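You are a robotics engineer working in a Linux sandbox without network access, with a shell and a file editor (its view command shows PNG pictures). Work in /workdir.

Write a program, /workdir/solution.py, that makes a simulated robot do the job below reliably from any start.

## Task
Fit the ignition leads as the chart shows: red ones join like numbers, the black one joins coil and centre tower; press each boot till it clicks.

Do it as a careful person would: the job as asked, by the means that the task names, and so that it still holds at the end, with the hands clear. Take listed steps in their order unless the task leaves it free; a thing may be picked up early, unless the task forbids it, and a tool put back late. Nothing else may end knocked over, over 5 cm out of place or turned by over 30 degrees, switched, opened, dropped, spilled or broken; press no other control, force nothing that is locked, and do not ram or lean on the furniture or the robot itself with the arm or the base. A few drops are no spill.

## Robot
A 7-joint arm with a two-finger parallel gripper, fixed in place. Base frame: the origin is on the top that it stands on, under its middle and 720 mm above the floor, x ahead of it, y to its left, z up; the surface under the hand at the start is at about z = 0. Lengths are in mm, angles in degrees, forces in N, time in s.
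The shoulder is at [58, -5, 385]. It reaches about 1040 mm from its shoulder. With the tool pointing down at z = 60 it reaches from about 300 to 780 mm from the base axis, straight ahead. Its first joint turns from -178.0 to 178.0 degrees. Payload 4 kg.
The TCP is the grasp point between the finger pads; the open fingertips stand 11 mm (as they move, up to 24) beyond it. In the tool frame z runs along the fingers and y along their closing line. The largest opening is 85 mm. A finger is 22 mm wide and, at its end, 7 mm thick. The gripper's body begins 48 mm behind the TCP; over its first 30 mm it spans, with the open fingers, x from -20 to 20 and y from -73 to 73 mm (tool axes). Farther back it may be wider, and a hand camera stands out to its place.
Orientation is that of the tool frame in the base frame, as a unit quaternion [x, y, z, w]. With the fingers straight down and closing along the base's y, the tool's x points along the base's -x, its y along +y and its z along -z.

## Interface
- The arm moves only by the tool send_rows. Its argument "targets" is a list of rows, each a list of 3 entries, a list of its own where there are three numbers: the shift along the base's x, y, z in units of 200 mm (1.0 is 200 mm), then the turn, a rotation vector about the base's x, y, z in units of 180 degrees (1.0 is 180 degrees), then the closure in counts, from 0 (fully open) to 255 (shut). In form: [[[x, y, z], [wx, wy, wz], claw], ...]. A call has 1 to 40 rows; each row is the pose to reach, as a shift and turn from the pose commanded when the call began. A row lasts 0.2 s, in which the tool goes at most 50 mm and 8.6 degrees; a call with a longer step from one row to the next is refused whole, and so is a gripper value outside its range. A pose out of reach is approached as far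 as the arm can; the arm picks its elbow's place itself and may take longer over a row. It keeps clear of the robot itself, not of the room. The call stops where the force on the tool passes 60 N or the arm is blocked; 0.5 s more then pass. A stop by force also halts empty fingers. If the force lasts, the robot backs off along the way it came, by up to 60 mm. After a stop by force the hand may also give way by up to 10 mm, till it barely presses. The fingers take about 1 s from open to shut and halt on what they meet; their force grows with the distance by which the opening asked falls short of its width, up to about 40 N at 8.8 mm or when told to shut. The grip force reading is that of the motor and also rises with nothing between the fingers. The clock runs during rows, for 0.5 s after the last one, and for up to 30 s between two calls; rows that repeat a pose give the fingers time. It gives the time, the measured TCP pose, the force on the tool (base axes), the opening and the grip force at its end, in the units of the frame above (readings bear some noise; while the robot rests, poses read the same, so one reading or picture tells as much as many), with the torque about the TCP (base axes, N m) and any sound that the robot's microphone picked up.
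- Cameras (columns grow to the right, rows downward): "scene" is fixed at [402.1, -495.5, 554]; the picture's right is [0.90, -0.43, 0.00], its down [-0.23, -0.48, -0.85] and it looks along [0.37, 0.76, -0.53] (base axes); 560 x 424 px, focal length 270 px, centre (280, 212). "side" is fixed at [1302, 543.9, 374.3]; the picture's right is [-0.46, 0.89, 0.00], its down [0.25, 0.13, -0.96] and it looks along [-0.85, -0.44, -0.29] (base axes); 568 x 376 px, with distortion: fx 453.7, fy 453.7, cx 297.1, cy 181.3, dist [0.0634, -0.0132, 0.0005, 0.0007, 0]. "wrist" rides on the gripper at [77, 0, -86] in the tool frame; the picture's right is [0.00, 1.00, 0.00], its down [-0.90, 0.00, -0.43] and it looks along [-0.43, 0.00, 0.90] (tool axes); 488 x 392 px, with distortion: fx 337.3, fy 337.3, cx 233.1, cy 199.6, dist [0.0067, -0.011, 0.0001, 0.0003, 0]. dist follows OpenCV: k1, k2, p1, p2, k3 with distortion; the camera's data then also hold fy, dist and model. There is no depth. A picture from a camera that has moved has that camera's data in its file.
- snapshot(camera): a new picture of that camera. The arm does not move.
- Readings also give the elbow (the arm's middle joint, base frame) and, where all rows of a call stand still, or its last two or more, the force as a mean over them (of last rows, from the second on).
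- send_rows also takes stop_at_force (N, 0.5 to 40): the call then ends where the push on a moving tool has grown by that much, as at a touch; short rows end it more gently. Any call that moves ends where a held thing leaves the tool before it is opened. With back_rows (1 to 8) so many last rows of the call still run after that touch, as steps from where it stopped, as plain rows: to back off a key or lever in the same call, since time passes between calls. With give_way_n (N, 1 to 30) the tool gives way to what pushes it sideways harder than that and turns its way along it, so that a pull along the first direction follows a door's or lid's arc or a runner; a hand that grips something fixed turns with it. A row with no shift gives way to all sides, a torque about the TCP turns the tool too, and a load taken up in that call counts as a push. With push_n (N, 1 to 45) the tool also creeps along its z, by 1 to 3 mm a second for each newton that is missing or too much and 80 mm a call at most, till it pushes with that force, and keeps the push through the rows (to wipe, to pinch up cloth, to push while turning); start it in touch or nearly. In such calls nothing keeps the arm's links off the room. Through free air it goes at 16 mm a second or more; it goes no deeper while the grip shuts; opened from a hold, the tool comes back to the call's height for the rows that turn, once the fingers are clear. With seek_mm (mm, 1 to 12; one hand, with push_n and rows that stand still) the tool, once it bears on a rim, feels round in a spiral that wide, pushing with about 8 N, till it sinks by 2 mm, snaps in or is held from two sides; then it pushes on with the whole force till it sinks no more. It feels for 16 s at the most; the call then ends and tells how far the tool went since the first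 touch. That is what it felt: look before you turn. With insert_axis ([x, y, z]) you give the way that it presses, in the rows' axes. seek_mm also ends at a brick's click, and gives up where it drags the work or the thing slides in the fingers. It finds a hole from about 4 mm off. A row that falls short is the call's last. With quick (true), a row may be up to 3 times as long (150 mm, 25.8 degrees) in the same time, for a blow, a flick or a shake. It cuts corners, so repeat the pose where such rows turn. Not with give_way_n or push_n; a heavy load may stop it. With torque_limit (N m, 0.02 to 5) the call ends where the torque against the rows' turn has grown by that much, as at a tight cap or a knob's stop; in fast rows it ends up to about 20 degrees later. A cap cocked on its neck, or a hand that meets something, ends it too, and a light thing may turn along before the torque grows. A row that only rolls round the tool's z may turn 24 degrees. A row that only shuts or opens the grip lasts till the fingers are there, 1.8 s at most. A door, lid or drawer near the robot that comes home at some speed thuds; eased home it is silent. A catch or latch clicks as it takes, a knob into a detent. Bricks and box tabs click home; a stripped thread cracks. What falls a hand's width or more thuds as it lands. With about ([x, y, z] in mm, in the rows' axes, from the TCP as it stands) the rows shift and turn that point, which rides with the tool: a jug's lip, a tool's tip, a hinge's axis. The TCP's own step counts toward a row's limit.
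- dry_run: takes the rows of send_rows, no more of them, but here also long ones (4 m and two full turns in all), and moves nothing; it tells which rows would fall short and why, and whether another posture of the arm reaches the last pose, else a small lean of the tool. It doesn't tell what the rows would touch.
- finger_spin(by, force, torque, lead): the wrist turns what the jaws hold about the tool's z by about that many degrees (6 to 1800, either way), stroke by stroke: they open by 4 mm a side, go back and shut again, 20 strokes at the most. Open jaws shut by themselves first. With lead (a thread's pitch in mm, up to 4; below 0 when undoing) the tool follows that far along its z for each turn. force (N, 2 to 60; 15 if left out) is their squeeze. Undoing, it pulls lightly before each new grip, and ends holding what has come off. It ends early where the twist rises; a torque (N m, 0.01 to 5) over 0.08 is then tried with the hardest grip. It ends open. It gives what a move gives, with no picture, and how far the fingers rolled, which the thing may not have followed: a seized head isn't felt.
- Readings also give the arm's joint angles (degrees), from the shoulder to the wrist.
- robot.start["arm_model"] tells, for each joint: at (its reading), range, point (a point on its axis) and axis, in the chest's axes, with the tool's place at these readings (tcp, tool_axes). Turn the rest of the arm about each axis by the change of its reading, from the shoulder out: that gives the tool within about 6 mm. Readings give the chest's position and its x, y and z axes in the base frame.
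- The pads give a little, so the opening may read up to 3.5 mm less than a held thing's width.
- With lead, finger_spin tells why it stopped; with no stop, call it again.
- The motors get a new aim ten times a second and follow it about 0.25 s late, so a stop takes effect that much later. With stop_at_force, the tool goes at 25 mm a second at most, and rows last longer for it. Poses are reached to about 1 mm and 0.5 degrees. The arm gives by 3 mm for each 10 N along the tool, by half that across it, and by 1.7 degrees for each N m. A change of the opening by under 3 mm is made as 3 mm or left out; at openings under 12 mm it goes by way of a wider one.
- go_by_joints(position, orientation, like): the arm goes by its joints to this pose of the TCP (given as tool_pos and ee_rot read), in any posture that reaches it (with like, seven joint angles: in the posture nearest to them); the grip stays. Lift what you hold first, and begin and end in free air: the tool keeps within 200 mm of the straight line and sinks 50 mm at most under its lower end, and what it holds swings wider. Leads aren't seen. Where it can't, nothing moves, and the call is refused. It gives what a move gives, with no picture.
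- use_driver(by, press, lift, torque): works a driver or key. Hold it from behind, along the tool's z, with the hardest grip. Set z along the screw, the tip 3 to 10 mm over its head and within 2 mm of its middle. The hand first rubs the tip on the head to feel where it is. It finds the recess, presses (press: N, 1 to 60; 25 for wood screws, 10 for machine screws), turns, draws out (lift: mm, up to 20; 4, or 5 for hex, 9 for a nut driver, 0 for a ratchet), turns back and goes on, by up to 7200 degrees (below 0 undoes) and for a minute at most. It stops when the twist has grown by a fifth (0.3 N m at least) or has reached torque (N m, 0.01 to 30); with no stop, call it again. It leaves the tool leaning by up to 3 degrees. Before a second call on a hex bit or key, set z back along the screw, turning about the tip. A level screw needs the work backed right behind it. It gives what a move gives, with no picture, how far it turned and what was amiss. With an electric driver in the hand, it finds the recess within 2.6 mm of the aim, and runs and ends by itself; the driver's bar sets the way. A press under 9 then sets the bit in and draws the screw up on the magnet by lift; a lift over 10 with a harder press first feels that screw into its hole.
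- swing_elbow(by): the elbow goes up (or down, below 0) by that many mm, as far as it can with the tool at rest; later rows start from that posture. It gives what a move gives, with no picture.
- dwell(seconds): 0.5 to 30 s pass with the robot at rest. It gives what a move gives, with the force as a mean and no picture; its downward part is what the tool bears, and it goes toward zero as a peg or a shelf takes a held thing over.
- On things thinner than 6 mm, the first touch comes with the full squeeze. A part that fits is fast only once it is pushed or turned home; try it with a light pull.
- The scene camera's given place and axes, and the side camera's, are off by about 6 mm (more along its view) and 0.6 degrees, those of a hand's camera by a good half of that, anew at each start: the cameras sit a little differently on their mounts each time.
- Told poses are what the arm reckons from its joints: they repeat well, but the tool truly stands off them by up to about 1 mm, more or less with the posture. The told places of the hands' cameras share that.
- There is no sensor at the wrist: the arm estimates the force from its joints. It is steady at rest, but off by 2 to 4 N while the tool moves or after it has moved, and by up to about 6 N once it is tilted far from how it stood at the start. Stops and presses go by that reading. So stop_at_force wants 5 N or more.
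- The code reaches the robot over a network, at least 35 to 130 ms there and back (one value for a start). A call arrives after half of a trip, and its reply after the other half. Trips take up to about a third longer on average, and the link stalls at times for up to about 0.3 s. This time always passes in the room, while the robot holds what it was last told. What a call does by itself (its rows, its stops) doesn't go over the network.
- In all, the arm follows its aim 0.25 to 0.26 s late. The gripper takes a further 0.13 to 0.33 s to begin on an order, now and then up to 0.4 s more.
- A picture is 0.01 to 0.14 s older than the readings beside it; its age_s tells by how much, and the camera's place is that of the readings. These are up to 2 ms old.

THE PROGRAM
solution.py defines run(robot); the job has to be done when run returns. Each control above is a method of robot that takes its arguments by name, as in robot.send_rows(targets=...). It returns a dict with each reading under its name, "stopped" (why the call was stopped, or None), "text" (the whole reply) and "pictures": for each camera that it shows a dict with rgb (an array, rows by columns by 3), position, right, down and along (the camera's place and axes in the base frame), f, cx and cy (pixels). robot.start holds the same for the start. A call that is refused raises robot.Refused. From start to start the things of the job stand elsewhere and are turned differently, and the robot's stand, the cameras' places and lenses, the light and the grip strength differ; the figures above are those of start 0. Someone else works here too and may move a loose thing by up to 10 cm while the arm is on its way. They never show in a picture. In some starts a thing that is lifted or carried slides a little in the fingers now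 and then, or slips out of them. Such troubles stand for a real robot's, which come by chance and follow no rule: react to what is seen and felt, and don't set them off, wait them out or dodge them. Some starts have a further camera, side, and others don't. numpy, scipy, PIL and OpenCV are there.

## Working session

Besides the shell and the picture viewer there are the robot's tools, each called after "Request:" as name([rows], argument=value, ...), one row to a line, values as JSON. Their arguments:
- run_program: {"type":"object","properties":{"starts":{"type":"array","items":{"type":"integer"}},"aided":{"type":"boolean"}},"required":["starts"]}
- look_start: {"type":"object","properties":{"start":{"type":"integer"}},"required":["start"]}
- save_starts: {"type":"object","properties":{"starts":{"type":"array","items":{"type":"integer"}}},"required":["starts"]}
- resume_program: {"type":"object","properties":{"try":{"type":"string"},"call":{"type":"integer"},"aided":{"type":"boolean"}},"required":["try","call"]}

Start 0 reads:
time_s: 0.0
tool_pos: [526.2, 77.3, 375.7]
ee_rot: [-0.001, 1.0, 0.001, 0.001]
contact_force: [0.0, 0.0, 0.0]
moment: [0.0, 0.0, 0.0]
width: 85.3
grasp_force: 0.0
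joint angles: [-22.2, 33.3, -54.1, 80.6, 26.8, 79.4, 147.9]
elbow: [267.0, -93.0, 739.0]
chest position: [0.0, -0.0, 384.8]
chest axes: [[1.0, 0.0004, 0.0], [-0.0004, 1.0, 0.0], [0.0, 0.0, 1.0]]
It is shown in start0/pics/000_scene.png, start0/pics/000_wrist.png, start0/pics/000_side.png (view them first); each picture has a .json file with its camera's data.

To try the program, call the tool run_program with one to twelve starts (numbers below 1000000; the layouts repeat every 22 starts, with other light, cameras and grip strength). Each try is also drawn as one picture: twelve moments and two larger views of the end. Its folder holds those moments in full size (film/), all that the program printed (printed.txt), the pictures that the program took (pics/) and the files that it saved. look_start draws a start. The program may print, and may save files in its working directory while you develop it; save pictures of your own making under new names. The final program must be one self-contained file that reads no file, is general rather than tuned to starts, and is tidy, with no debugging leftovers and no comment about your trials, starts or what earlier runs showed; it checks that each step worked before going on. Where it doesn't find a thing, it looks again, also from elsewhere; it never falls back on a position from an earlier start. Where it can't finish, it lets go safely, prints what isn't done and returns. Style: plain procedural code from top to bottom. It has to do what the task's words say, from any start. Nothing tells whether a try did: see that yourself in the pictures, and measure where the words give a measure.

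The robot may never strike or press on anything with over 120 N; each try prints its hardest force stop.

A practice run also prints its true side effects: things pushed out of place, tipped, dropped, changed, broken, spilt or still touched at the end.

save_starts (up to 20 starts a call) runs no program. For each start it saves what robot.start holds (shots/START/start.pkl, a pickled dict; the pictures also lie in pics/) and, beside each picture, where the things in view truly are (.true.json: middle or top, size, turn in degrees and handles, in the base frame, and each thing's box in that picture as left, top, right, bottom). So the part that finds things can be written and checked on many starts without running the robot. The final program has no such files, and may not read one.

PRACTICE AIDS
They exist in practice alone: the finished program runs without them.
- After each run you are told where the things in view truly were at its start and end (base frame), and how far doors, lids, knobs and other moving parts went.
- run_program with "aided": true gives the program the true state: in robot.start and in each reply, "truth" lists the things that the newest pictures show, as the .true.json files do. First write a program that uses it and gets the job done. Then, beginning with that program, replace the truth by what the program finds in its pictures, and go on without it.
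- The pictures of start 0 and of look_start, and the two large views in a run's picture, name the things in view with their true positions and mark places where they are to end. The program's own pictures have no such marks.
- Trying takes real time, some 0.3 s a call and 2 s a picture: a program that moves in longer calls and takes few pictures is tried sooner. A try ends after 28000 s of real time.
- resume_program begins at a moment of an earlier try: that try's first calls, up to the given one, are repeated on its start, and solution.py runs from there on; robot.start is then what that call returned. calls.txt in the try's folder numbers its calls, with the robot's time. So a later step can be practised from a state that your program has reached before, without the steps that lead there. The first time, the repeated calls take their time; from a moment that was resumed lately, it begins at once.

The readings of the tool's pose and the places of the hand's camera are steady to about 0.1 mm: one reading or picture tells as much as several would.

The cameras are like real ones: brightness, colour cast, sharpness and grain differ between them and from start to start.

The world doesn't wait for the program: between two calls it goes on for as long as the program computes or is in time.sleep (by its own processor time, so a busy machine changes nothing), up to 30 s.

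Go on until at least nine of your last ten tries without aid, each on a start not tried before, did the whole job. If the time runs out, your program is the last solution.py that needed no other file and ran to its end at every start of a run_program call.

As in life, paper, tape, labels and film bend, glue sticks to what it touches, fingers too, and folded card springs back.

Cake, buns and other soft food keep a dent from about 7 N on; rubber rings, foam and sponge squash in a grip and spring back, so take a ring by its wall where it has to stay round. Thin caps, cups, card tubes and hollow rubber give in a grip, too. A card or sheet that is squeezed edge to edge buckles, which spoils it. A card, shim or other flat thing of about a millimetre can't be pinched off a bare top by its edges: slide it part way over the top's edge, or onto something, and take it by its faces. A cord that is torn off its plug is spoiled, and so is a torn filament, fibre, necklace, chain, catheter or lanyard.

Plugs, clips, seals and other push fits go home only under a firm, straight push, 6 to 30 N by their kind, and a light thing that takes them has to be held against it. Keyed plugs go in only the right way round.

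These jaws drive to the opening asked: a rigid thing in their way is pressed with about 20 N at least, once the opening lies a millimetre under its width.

```bash
cd /workdir; ls -laR . | head -50; cat start0/pics/*.json; nproc; free -g; python3 -V
```

```text
.:
total 16
drwxr-xr-x  4 agent agent 4096 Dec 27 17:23 .
drwxr-xr-x 22 root  root  4096 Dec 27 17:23 ..
drwxr-xr-x  2 agent agent 4096 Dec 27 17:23 pics
drwxr-xr-x  3 agent agent 4096 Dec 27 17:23 start0

./pics:
total 8
drwxr-xr-x 2 agent agent 4096 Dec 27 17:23 .
drwxr-xr-x 4 agent agent 4096 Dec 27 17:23 ..

./start0:
total 12
drwxr-xr-x 3 agent agent 4096 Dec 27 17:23 .
drwxr-xr-x 4 agent agent 4096 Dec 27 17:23 ..
drwxr-xr-x 2 agent agent 4096 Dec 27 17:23 pics

./start0/pics:
total 972
drwxr-xr-x 2 agent agent   4096 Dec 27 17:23 .
drwxr-xr-x 3 agent agent   4096 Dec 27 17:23 ..
-rw-r--r-- 1 agent agent    196 Jan  1  1970 000_scene.json
-rw-r--r-- 1 agent agent 364309 Jan  1  1970 000_scene.png
-rw-r--r-- 1 agent agent    274 Jan  1  1970 000_side.json
-rw-r--r-- 1 agent agent 346995 Jan  1  1970 000_side.png
-rw-r--r-- 1 agent agent    268 Jan  1  1970 000_wrist.json
-rw-r--r-- 1 agent agent 258434 Jan  1  1970 000_wrist.png
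{"position": [402.1, -495.5, 554.0], "right": [0.9021, -0.4315, 0.0], "down": [-0.2293, -0.4794, -0.8471], "along": [0.3655, 0.7642, -0.5315], "f": 270.4, "cx": 280.0, "cy": 212.0, "age_s": 0.045}{"position": [1302.0, 543.9, 374.3], "right": [-0.4553, 0.8904, 0.0], "down": [0.2539, 0.1298, -0.9585], "along": [-0.8534, -0.4364, -0.2852], "f": 453.7, "cx": 297.1, "cy": 181.3, "fy": 453.7, "dist": [0.0634, -0.0132, 0.0005, 0.0007, 0], "model": "radial", "age_s": 0.024}{"position": [448.9, 76.6, 460.9], "right": [-0.0017, 1.0, 0.0009], "down": [0.9021, 0.0011, 0.4316], "along": [0.4316, 0.0016, -0.9021], "f": 337.3, "cx": 233.1, "cy": 199.6, "fy": 337.3, "dist": [0.0067, -0.011, 0.0001, 0.0003, 0], "model": "radial", "age_s": 0.032}2
               total        used        free      shared  buff/cache   available
Mem:               3           0           3           0           0           3
Swap:              0           0           0
Python 3.13.15
```

View /workdir/start0/pics/000_scene.png

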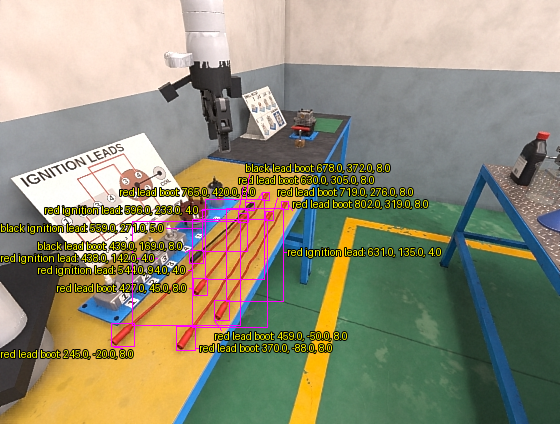

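View /workdir/start0/pics/000_wrist.png

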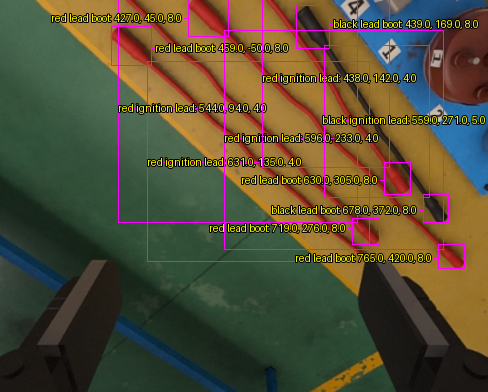

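View /workdir/start0/pics/000_side.png

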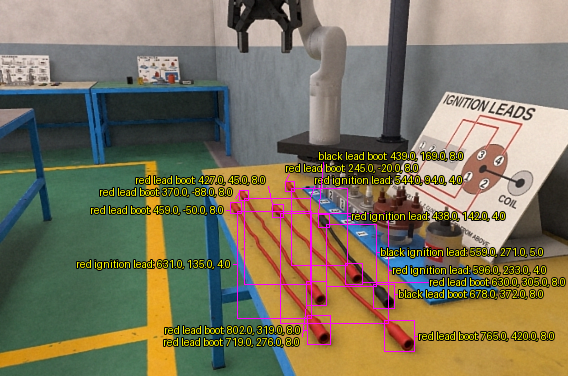

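Request:
save_starts(starts=[0,1,2,3,4,5,6,7,8,9,10,11])

```text
shots/0: start.pkl, pics/000_scene.true.json, pics/000_wrist.true.json, pics/000_side.true.json
shots/1: start.pkl, pics/000_scene.true.json, pics/000_wrist.true.json, pics/000_side.true.json
shots/2: start.pkl, pics/000_scene.true.json, pics/000_wrist.true.json, pics/000_side.true.json
shots/3: start.pkl, pics/000_scene.true.json, pics/000_wrist.true.json, pics/000_side.true.json
shots/4: start.pkl, pics/000_scene.true.json, pics/000_wrist.true.json, pics/000_side.true.json
shots/5: start.pkl, pics/000_scene.true.json, pics/000_wrist.true.json, pics/000_side.true.json
shots/6: start.pkl, pics/000_scene.true.json, pics/000_wrist.true.json, pics/000_side.true.json
shots/7: start.pkl, pics/000_scene.true.json, pics/000_wrist.true.json, pics/000_side.true.json
shots/8: start.pkl, pics/000_scene.true.json, pics/000_wrist.true.json, pics/000_side.true.json
shots/9: start.pkl, pics/000_scene.true.json, pics/000_wrist.true.json, pics/000_side.true.json
shots/10: start.pkl, pics/000_scene.true.json, pics/000_wrist.true.json, pics/000_side.true.json
shots/11: start.pkl, pics/000_scene.true.json, pics/000_wrist.true.json, pics/000_side.true.json
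```

```bash
cd /workdir; ls shots/0 shots/0/pics; cat shots/0/pics/000_side.true.json; echo; python3 -c "
import pickle
s=pickle.load(open('shots/0/start.pkl','rb'))
for k,v in s.items():
    if k=='pictures':
        for c,p in v.items(): print(c,{a:(b.shape if hasattr(b,'shape') else b) for a,b in p.items()})
    else: print(k,v)
"; pip list 2>/dev/null
```

```text
shots/0:
pics
start.pkl

shots/0/pics:
000_scene.json
000_scene.png
000_scene.true.json
000_side.json
000_side.png
000_side.true.json
000_wrist.json
000_wrist.png
000_wrist.true.json
{"time_s": 0.0, "things": [{"name": "red ignition lead", "centre": [631.0, 135.0, 4.0], "corners": [[787.0, 303.0, 8.0], [787.0, 303.0, 8.0], [474.0, -34.0, 8.0], [474.0, -34.0, 8.0]], "top_z": 9.0, "box": [237, 211, 311, 318]}, {"name": "red lead boot", "centre": [459.0, -50.0, 8.0], "size": [18.0, 18.0, 50.0], "yaw": 137.0, "tilt": 90, "foot_top_z": [-3.0, 20.0], "box": [230, 202, 241, 213]}, {"name": "red lead boot", "centre": [802.0, 319.0, 8.0], "size": [18.0, 18.0, 50.0], "yaw": 137.0, "tilt": 90, "foot_top_z": [-3.0, 20.0], "box": [307, 315, 330, 344]}, {"name": "red ignition lead", "centre": [544.0, 94.0, 4.0], "corners": [[703.0, 260.0, 8.0], [703.0, 260.0, 8.0], [385.0, -72.0, 8.0], [385.0, -72.0, 8.0]], "top_z": 9.0, "box": [244, 198, 310, 284]}, {"name": "red lead boot", "centre": [370.0, -88.0, 8.0], "size": [18.0, 18.0, 50.0], "yaw": 136.0, "tilt": 90, "foot_top_z": [-3.0, 20.0], "box": [239, 190, 248, 200]}, {"name": "red lead boot", "centre": [719.0, 276.0, 8.0], "size": [18.0, 18.0, 50.0], "yaw": 136.0, "tilt": 90, "foot_top_z": [-3.0, 20.0], "box": [306, 281, 326, 305]}, {"name": "red ignition lead", "centre": [596.0, 233.0, 4.0], "corners": [[750.0, 403.0, 8.0], [750.0, 403.0, 8.0], [442.0, 62.0, 8.0], [442.0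, 62.0, 8.0]], "top_z": 9.0, "box": [280, 213, 388, 323]}, {"name": "red lead boot", "centre": [427.0, 45.0, 8.0], "size": [18.0, 18.0, 50.0], "yaw": 138.0, "tilt": 90, "foot_top_z": [-3.0, 20.0], "box": [272, 204, 283, 217]}, {"name": "red lead boot", "centre": [765.0, 420.0, 8.0], "size": [18.0, 18.0, 50.0], "yaw": 138.0, "tilt": 90, "foot_top_z": [-3.0, 20.0], "box": [384, 320, 414, 351]}, {"name": "red ignition lead", "centre": [438.0, 142.0, 4.0], "corners": [[613.0, 291.0, 8.0], [262.0, -6.0, 8.0], [262.0, -6.0, 8.0], [613.0, 291.0, 8.0]], "top_z": 9.0, "box": [291, 188, 347, 265]}, {"name": "red lead boot", "centre": [245.0, -20.0, 8.0], "size": [18.0, 18.0, 50.0], "yaw": 130.0, "tilt": 90, "foot_top_z": [-3.0, 20.0], "box": [285, 181, 294, 191]}, {"name": "red lead boot", "centre": [630.0, 305.0, 8.0], "size": [18.0, 18.0, 50.0], "yaw": 130.0, "tilt": 90, "foot_top_z": [-3.0, 20.0], "box": [345, 263, 362, 284]}, {"name": "black ignition lead", "centre": [559.0, 271.0, 5.0], "corners": [[661.0, 358.0, 8.0], [456.0, 183.0, 8.0], [456.0, 183.0, 8.0], [661.0, 358.0, 8.0]], "top_z": 9.0, "box": [326, 224, 376, 286]}, {"name": "black lead boot", "centre": [439.0, 169.0, 8.0], "size": [18.0, 18.0, 50.0], "yaw": 130.0, "tilt": 90, "foot_top_z": [-3.0, 20.0], "box": [318, 214, 329, 227]}, {"name": "black lead boot", "centre": [678.0, 372.0, 8.0], "size": [18.0, 18.0, 50.0], "yaw": 130.0, "tilt": 90, "foot_top_z": [-3.0, 20.0], "box": [373, 284, 394, 308]}]}
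stopped None
text time_s: 0.0
tool_pos: [526.2, 77.3, 375.7]
ee_rot: [-0.001, 1.0, 0.001, 0.001]
contact_force: [0.0, 0.0, 0.0]
moment: [0.0, 0.0, 0.0]
width: 85.3
grasp_force: 0.0
joint angles: [-22.2, 33.3, -54.1, 80.6, 26.8, 79.4, 147.9]
elbow: [267.0, -93.0, 739.0]
chest position: [0.0, -0.0, 384.8]
chest axes: [[1.0, 0.0004, 0.0], [-0.0004, 1.0, 0.0], [0.0, 0.0, 1.0]]
time_s 0.0
tool_pos [526.2, 77.3, 375.7]
ee_rot [-0.001, 1.0, 0.001, 0.001]
contact_force [0.0, 0.0, 0.0]
moment [0.0, 0.0, 0.0]
width 85.3
grasp_force 0.0
joint angles [-22.2, 33.3, -54.1, 80.6, 26.8, 79.4, 147.9]
elbow [267.0, -93.0, 739.0]
chest position [0.0, -0.0, 384.8]
chest axes [[1.0, 0.0004, 0.0], [-0.0004, 1.0, 0.0], [0.0, 0.0, 1.0]]
scene {'position': (3,), 'right': (3,), 'down': (3,), 'along': (3,), 'f': 270.4, 'cx': 280.0, 'cy': 212.0, 'age_s': 0.045, 'rgb': (424, 560, 3)}
wrist {'position': (3,), 'right': (3,), 'down': (3,), 'along': (3,), 'f': 337.3, 'cx': 233.1, 'cy': 199.6, 'fy': 337.3, 'dist': (5,), 'model': 'radial', 'age_s': 0.032, 'rgb': (392, 488, 3)}
side {'position': (3,), 'right': (3,), 'down': (3,), 'along': (3,), 'f': 453.7, 'cx': 297.1, 'cy': 181.3, 'fy': 453.7, 'dist': (5,), 'model': 'radial', 'age_s': 0.024, 'rgb': (376, 568, 3)}
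arm_model {'at': [-22.2, 33.3, -54.07, 80.62, 26.84, 79.43, 147.92], 'range': [[-175.0, 175.0], [-126.0, 126.0], [-175.0, 175.0], [2.0, 145.0], [-175.0, 175.0], [-117.0, 117.0], [-175.0, 175.0]], 'point': [[60.0, 0.0, -128.3], [58.0, -5.0, 0.0], [162.5, -54.5, 175.9], [266.8, -93.1, 354.6], [437.8, 21.1, 319.6], [526.0, 76.6, 300.3], [526.1, 77.0, 132.9]], 'axis': [[0.0, 0.0, 1.0], [0.3778, 0.9259, 0.0], [-0.5083, 0.2074, -0.8358], [-0.405, 0.799, 0.4445], [-0.8327, -0.5231, 0.1815], [-0.5318, 0.8469, 0.0006], [-0.0013, -0.0015, 1.0]], 'slides': [False, False, False, False, False, False, False], 'tcp': [526.3, 77.2, -9.2], 'tool_axes': [[-1.0, -0.0009, -0.0013], [-0.0009, 1.0, 0.0015], [0.0013, 0.0015, -1.0]]}
```

```bash
cd /workdir; cat > mont.py <<'E'
import sys,pickle,numpy as np,cv2
def mont(ims,cols,path,scale=1):
    ims=[cv2.resize(i,None,fx=scale,fy=scale,interpolation=cv2.INTER_CUBIC) for i in ims]
    h=max(i.shape[0] for i in ims);w=max(i.shape[1] for i in ims)
    rows=(len(ims)+cols-1)//cols
    o=np.zeros((rows*h,cols*w,3),np.uint8)
    for k,i in enumerate(ims): o[k//cols*h:k//cols*h+i.shape[0],k%cols*w:k%cols*w+i.shape[1]]=i
    cv2.imwrite(path,o[...,::-1])
E
python3 -c "
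from mont import *
S=[pickle.load(open(f'shots/{i}/start.pkl','rb')) for i in range(12)]
mont([s['pictures']['scene']['rgb'] for s in S],3,'m_scene.png')
mont([s['pictures']['wrist']['rgb'] for s in S],4,'m_wrist.png')
mont([s['pictures']['side']['rgb'] for s in S],3,'m_side.png')
for s in S: print(s['tool_pos'],s['ee_rot'],s['pictures']['scene']['position'],s['pictures']['scene']['rgb'].shape,s['pictures']['wrist']['rgb'].shape,s['pictures']['wrist']['f'],s['pictures']['wrist']['position'], s['chest position'])
"
```

```text
[526.2, 77.3, 375.7] [-0.001, 1.0, 0.001, 0.001] [ 402.1 -495.5  554. ] (424, 560, 3) (392, 488, 3) 337.3 [448.9  76.6 460.9] [0.0, -0.0, 384.8]
[208.6, -385.0, 366.2] [0.0, 1.0, 0.0, 0.0] [220.9 644.8 554.7] (424, 560, 3) (392, 488, 3) 337.3 [ 131.1 -384.5  451.5] [-0.2, 0.1, 384.8]
[262.7, -377.8, 371.0] [0.001, 1.0, 0.0, 0.0] [ 401.6 -497.3  712.2] (424, 560, 3) (392, 488, 3) 337.3 [ 186.4 -377.1  456.4] [0.2, 0.1, 384.8]
[543.4, 18.1, 312.8] [0.0, 1.0, 0.0, 0.001] [ 222.3 -646.9  712.8] (424, 560, 3) (392, 488, 3) 337.3 [466.2  18.6 398. ] [0.0, -0.2, 384.9]
[490.2, -233.3, 352.0] [0.0, 1.0, 0.0, 0.0] [223.6 497.3 713.5] (424, 560, 3) (392, 488, 3) 337.3 [ 413.7 -234.   437.7] [0.1, -0.0, 384.7]
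[353.9, 293.6, 364.1] [0.0, 1.0, 0.0, 0.0] [  51.1 -495.7  713.3] (424, 560, 3) (392, 488, 3) 337.3 [277.3 292.5 449.5] [-0.0, 0.1, 384.8]
[486.9, 242.1, 368.8] [0.0, 1.0, 0.001, 0.001] [ 220.6 -495.1  553.9] (424, 560, 3) (392, 488, 3) 337.3 [409.6 241.7 454.3] [-0.1, 0.1, 384.8]
[588.3, -46.4, 288.1] [0.0, 1.0, 0.0, 0.0] [ 400.9 -496.5  712.5] (424, 560, 3) (392, 488, 3) 337.3 [511.  -46.9 373.7] [0.1, -0.1, 384.8]
[504.2, -203.1, 325.3] [0.0, 1.0, 0.0, 0.001] [397.4 495.4 554.5] (424, 560, 3) (392, 488, 3) 337.3 [ 426.9 -203.1  410.9] [0.0, -0.1, 384.9]
[483.1, 249.2, 381.6] [0.0, 1.0, 0.0, 0.0] [ 51.8 647.  712.5] (424, 560, 3) (392, 488, 3) 337.3 [406.2 250.  466.9] [0.0, 0.1, 385.0]
[370.0, 398.2, 283.8] [-0.001, 1.0, 0.0, 0.0] [  54.8 -646.9  555.6] (424, 560, 3) (392, 488, 3) 337.3 [292.7 398.6 369.5] [-0.0, -0.2, 384.8]
[435.4, 325.8, 371.3] [0.0, 1.0, 0.001, 0.0] [  51.8 -646.   713.2] (424, 560, 3) (392, 488, 3) 337.3 [359.4 325.8 456.5] [-0.1, 0.1, 384.9]
```

View /workdir/m_scene.png

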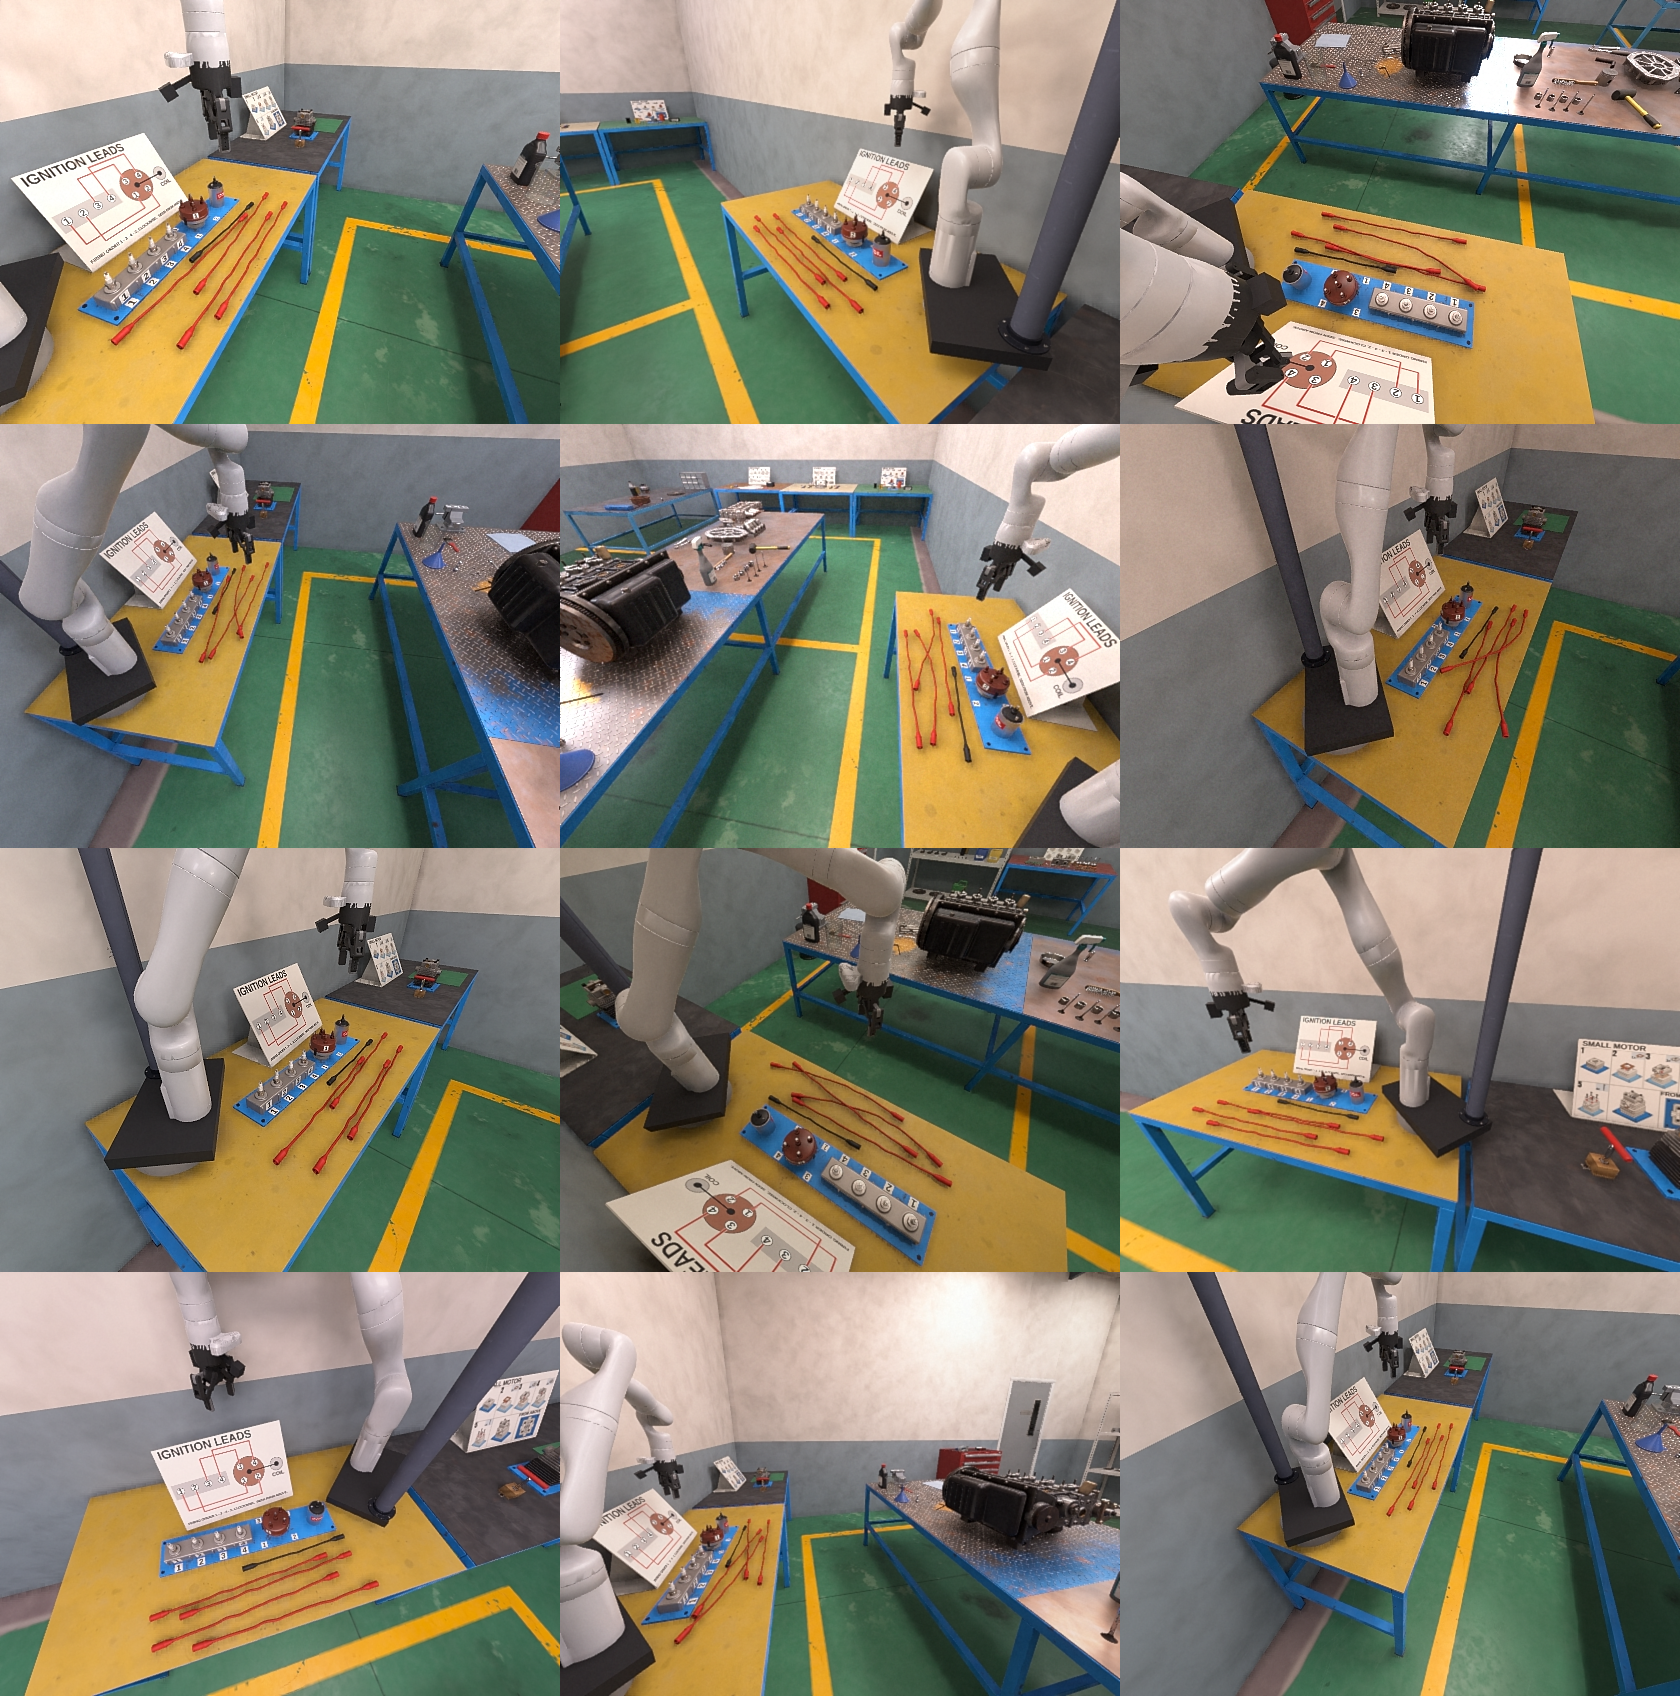

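View /workdir/m_wrist.png

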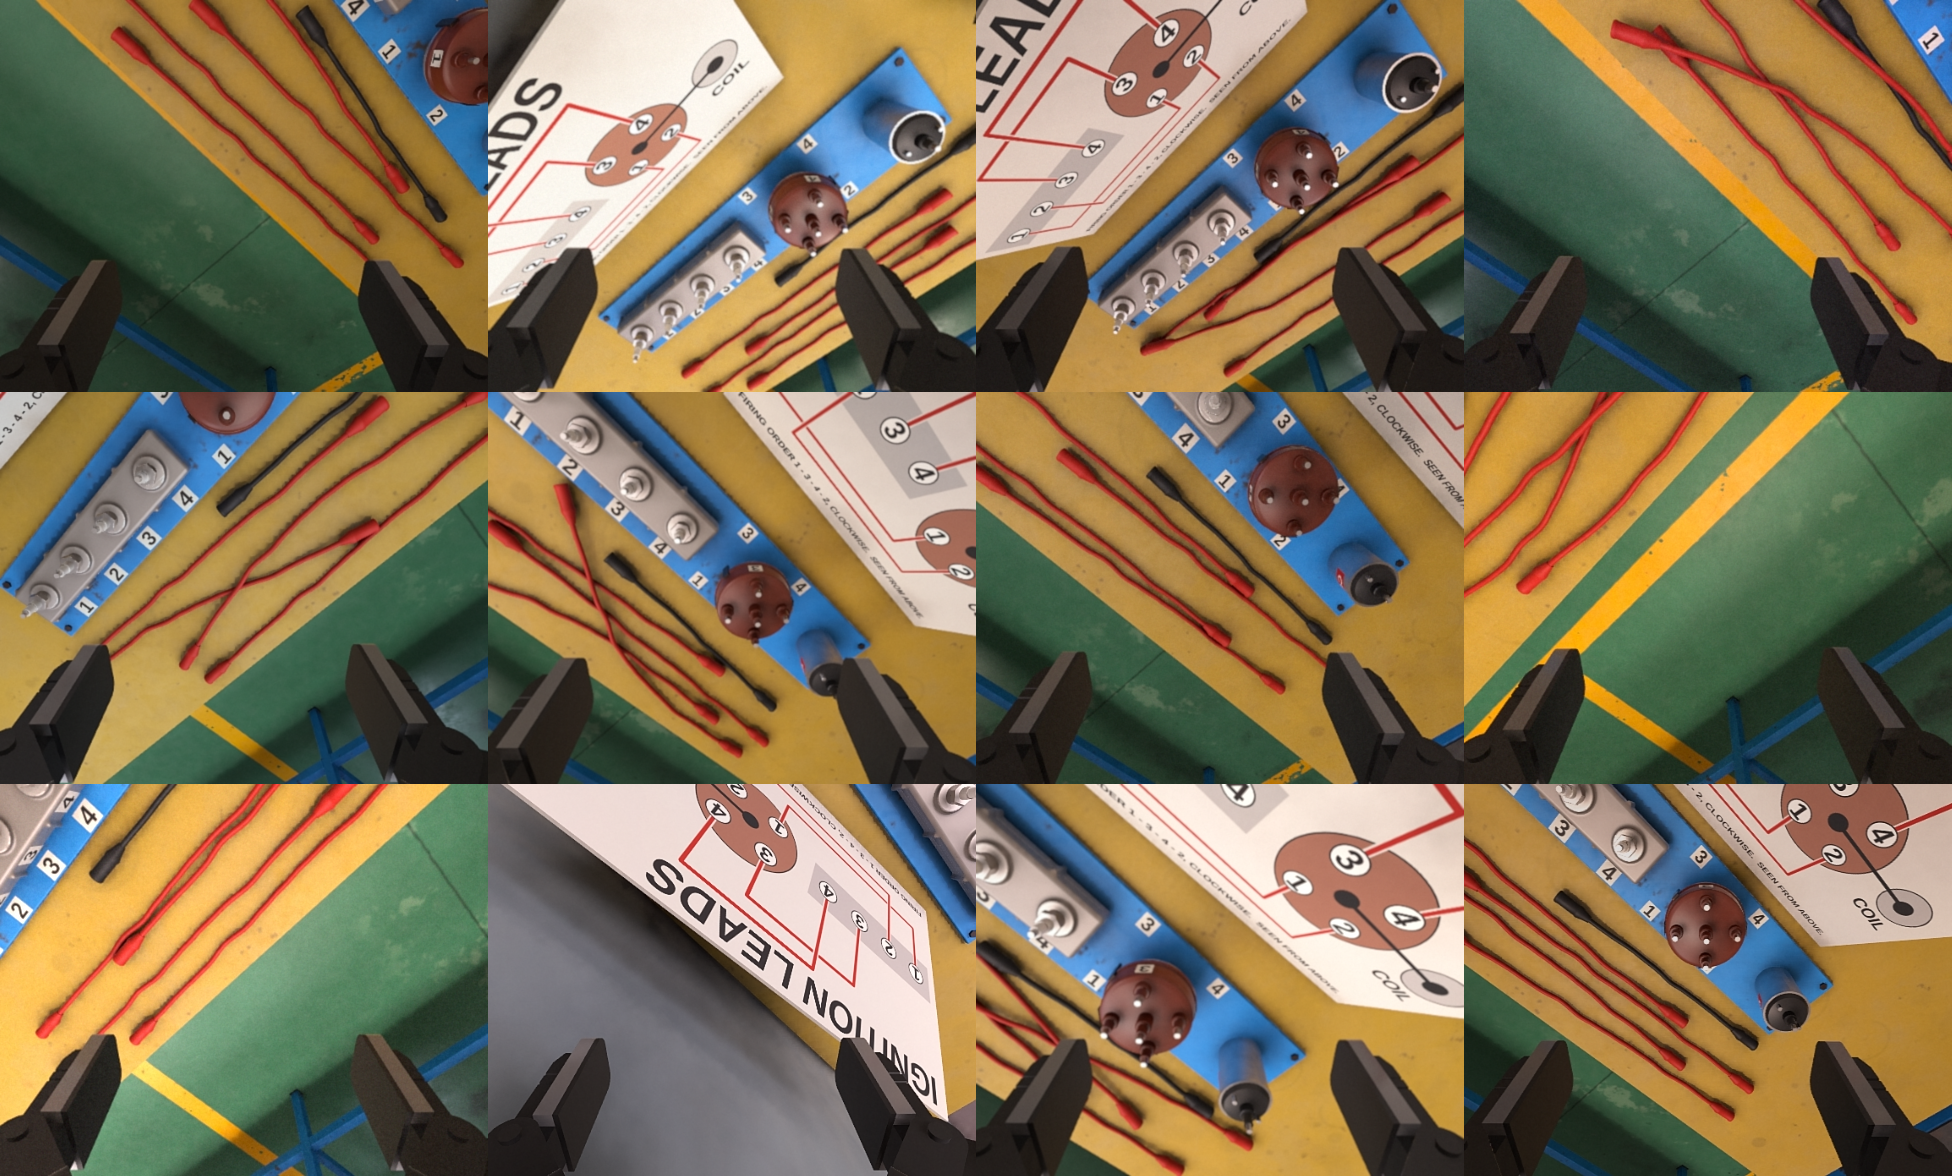

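Request:
save_starts(starts=[12,13,14,15,16,17,18,19,20,21,22,23,44,45])

```text
shots/12: start.pkl, pics/000_scene.true.json, pics/000_wrist.true.json, pics/000_side.true.json
shots/13: start.pkl, pics/000_scene.true.json, pics/000_wrist.true.json, pics/000_side.true.json
shots/14: start.pkl, pics/000_scene.true.json, pics/000_wrist.true.json, pics/000_side.true.json
shots/15: start.pkl, pics/000_scene.true.json, pics/000_wrist.true.json, pics/000_side.true.json
shots/16: start.pkl, pics/000_scene.true.json, pics/000_wrist.true.json, pics/000_side.true.json
shots/17: start.pkl, pics/000_scene.true.json, pics/000_wrist.true.json, pics/000_side.true.json
shots/18: start.pkl, pics/000_scene.true.json, pics/000_wrist.true.json, pics/000_side.true.json
shots/19: start.pkl, pics/000_scene.true.json, pics/000_wrist.true.json, pics/000_side.true.json
shots/20: start.pkl, pics/000_scene.true.json, pics/000_wrist.true.json, pics/000_side.true.json
shots/21: start.pkl, pics/000_scene.true.json, pics/000_wrist.true.json, pics/000_side.true.json
shots/22: start.pkl, pics/000_scene.true.json, pics/000_wrist.true.json, pics/000_side.true.json
shots/23: start.pkl, pics/000_scene.true.json, pics/000_wrist.true.json, pics/000_side.true.json
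shots/44: start.pkl, pics/000_scene.true.json, pics/000_wrist.true.json, pics/000_side.true.json
shots/45: start.pkl, pics/000_scene.true.json, pics/000_wrist.true.json, pics/000_side.true.json
```

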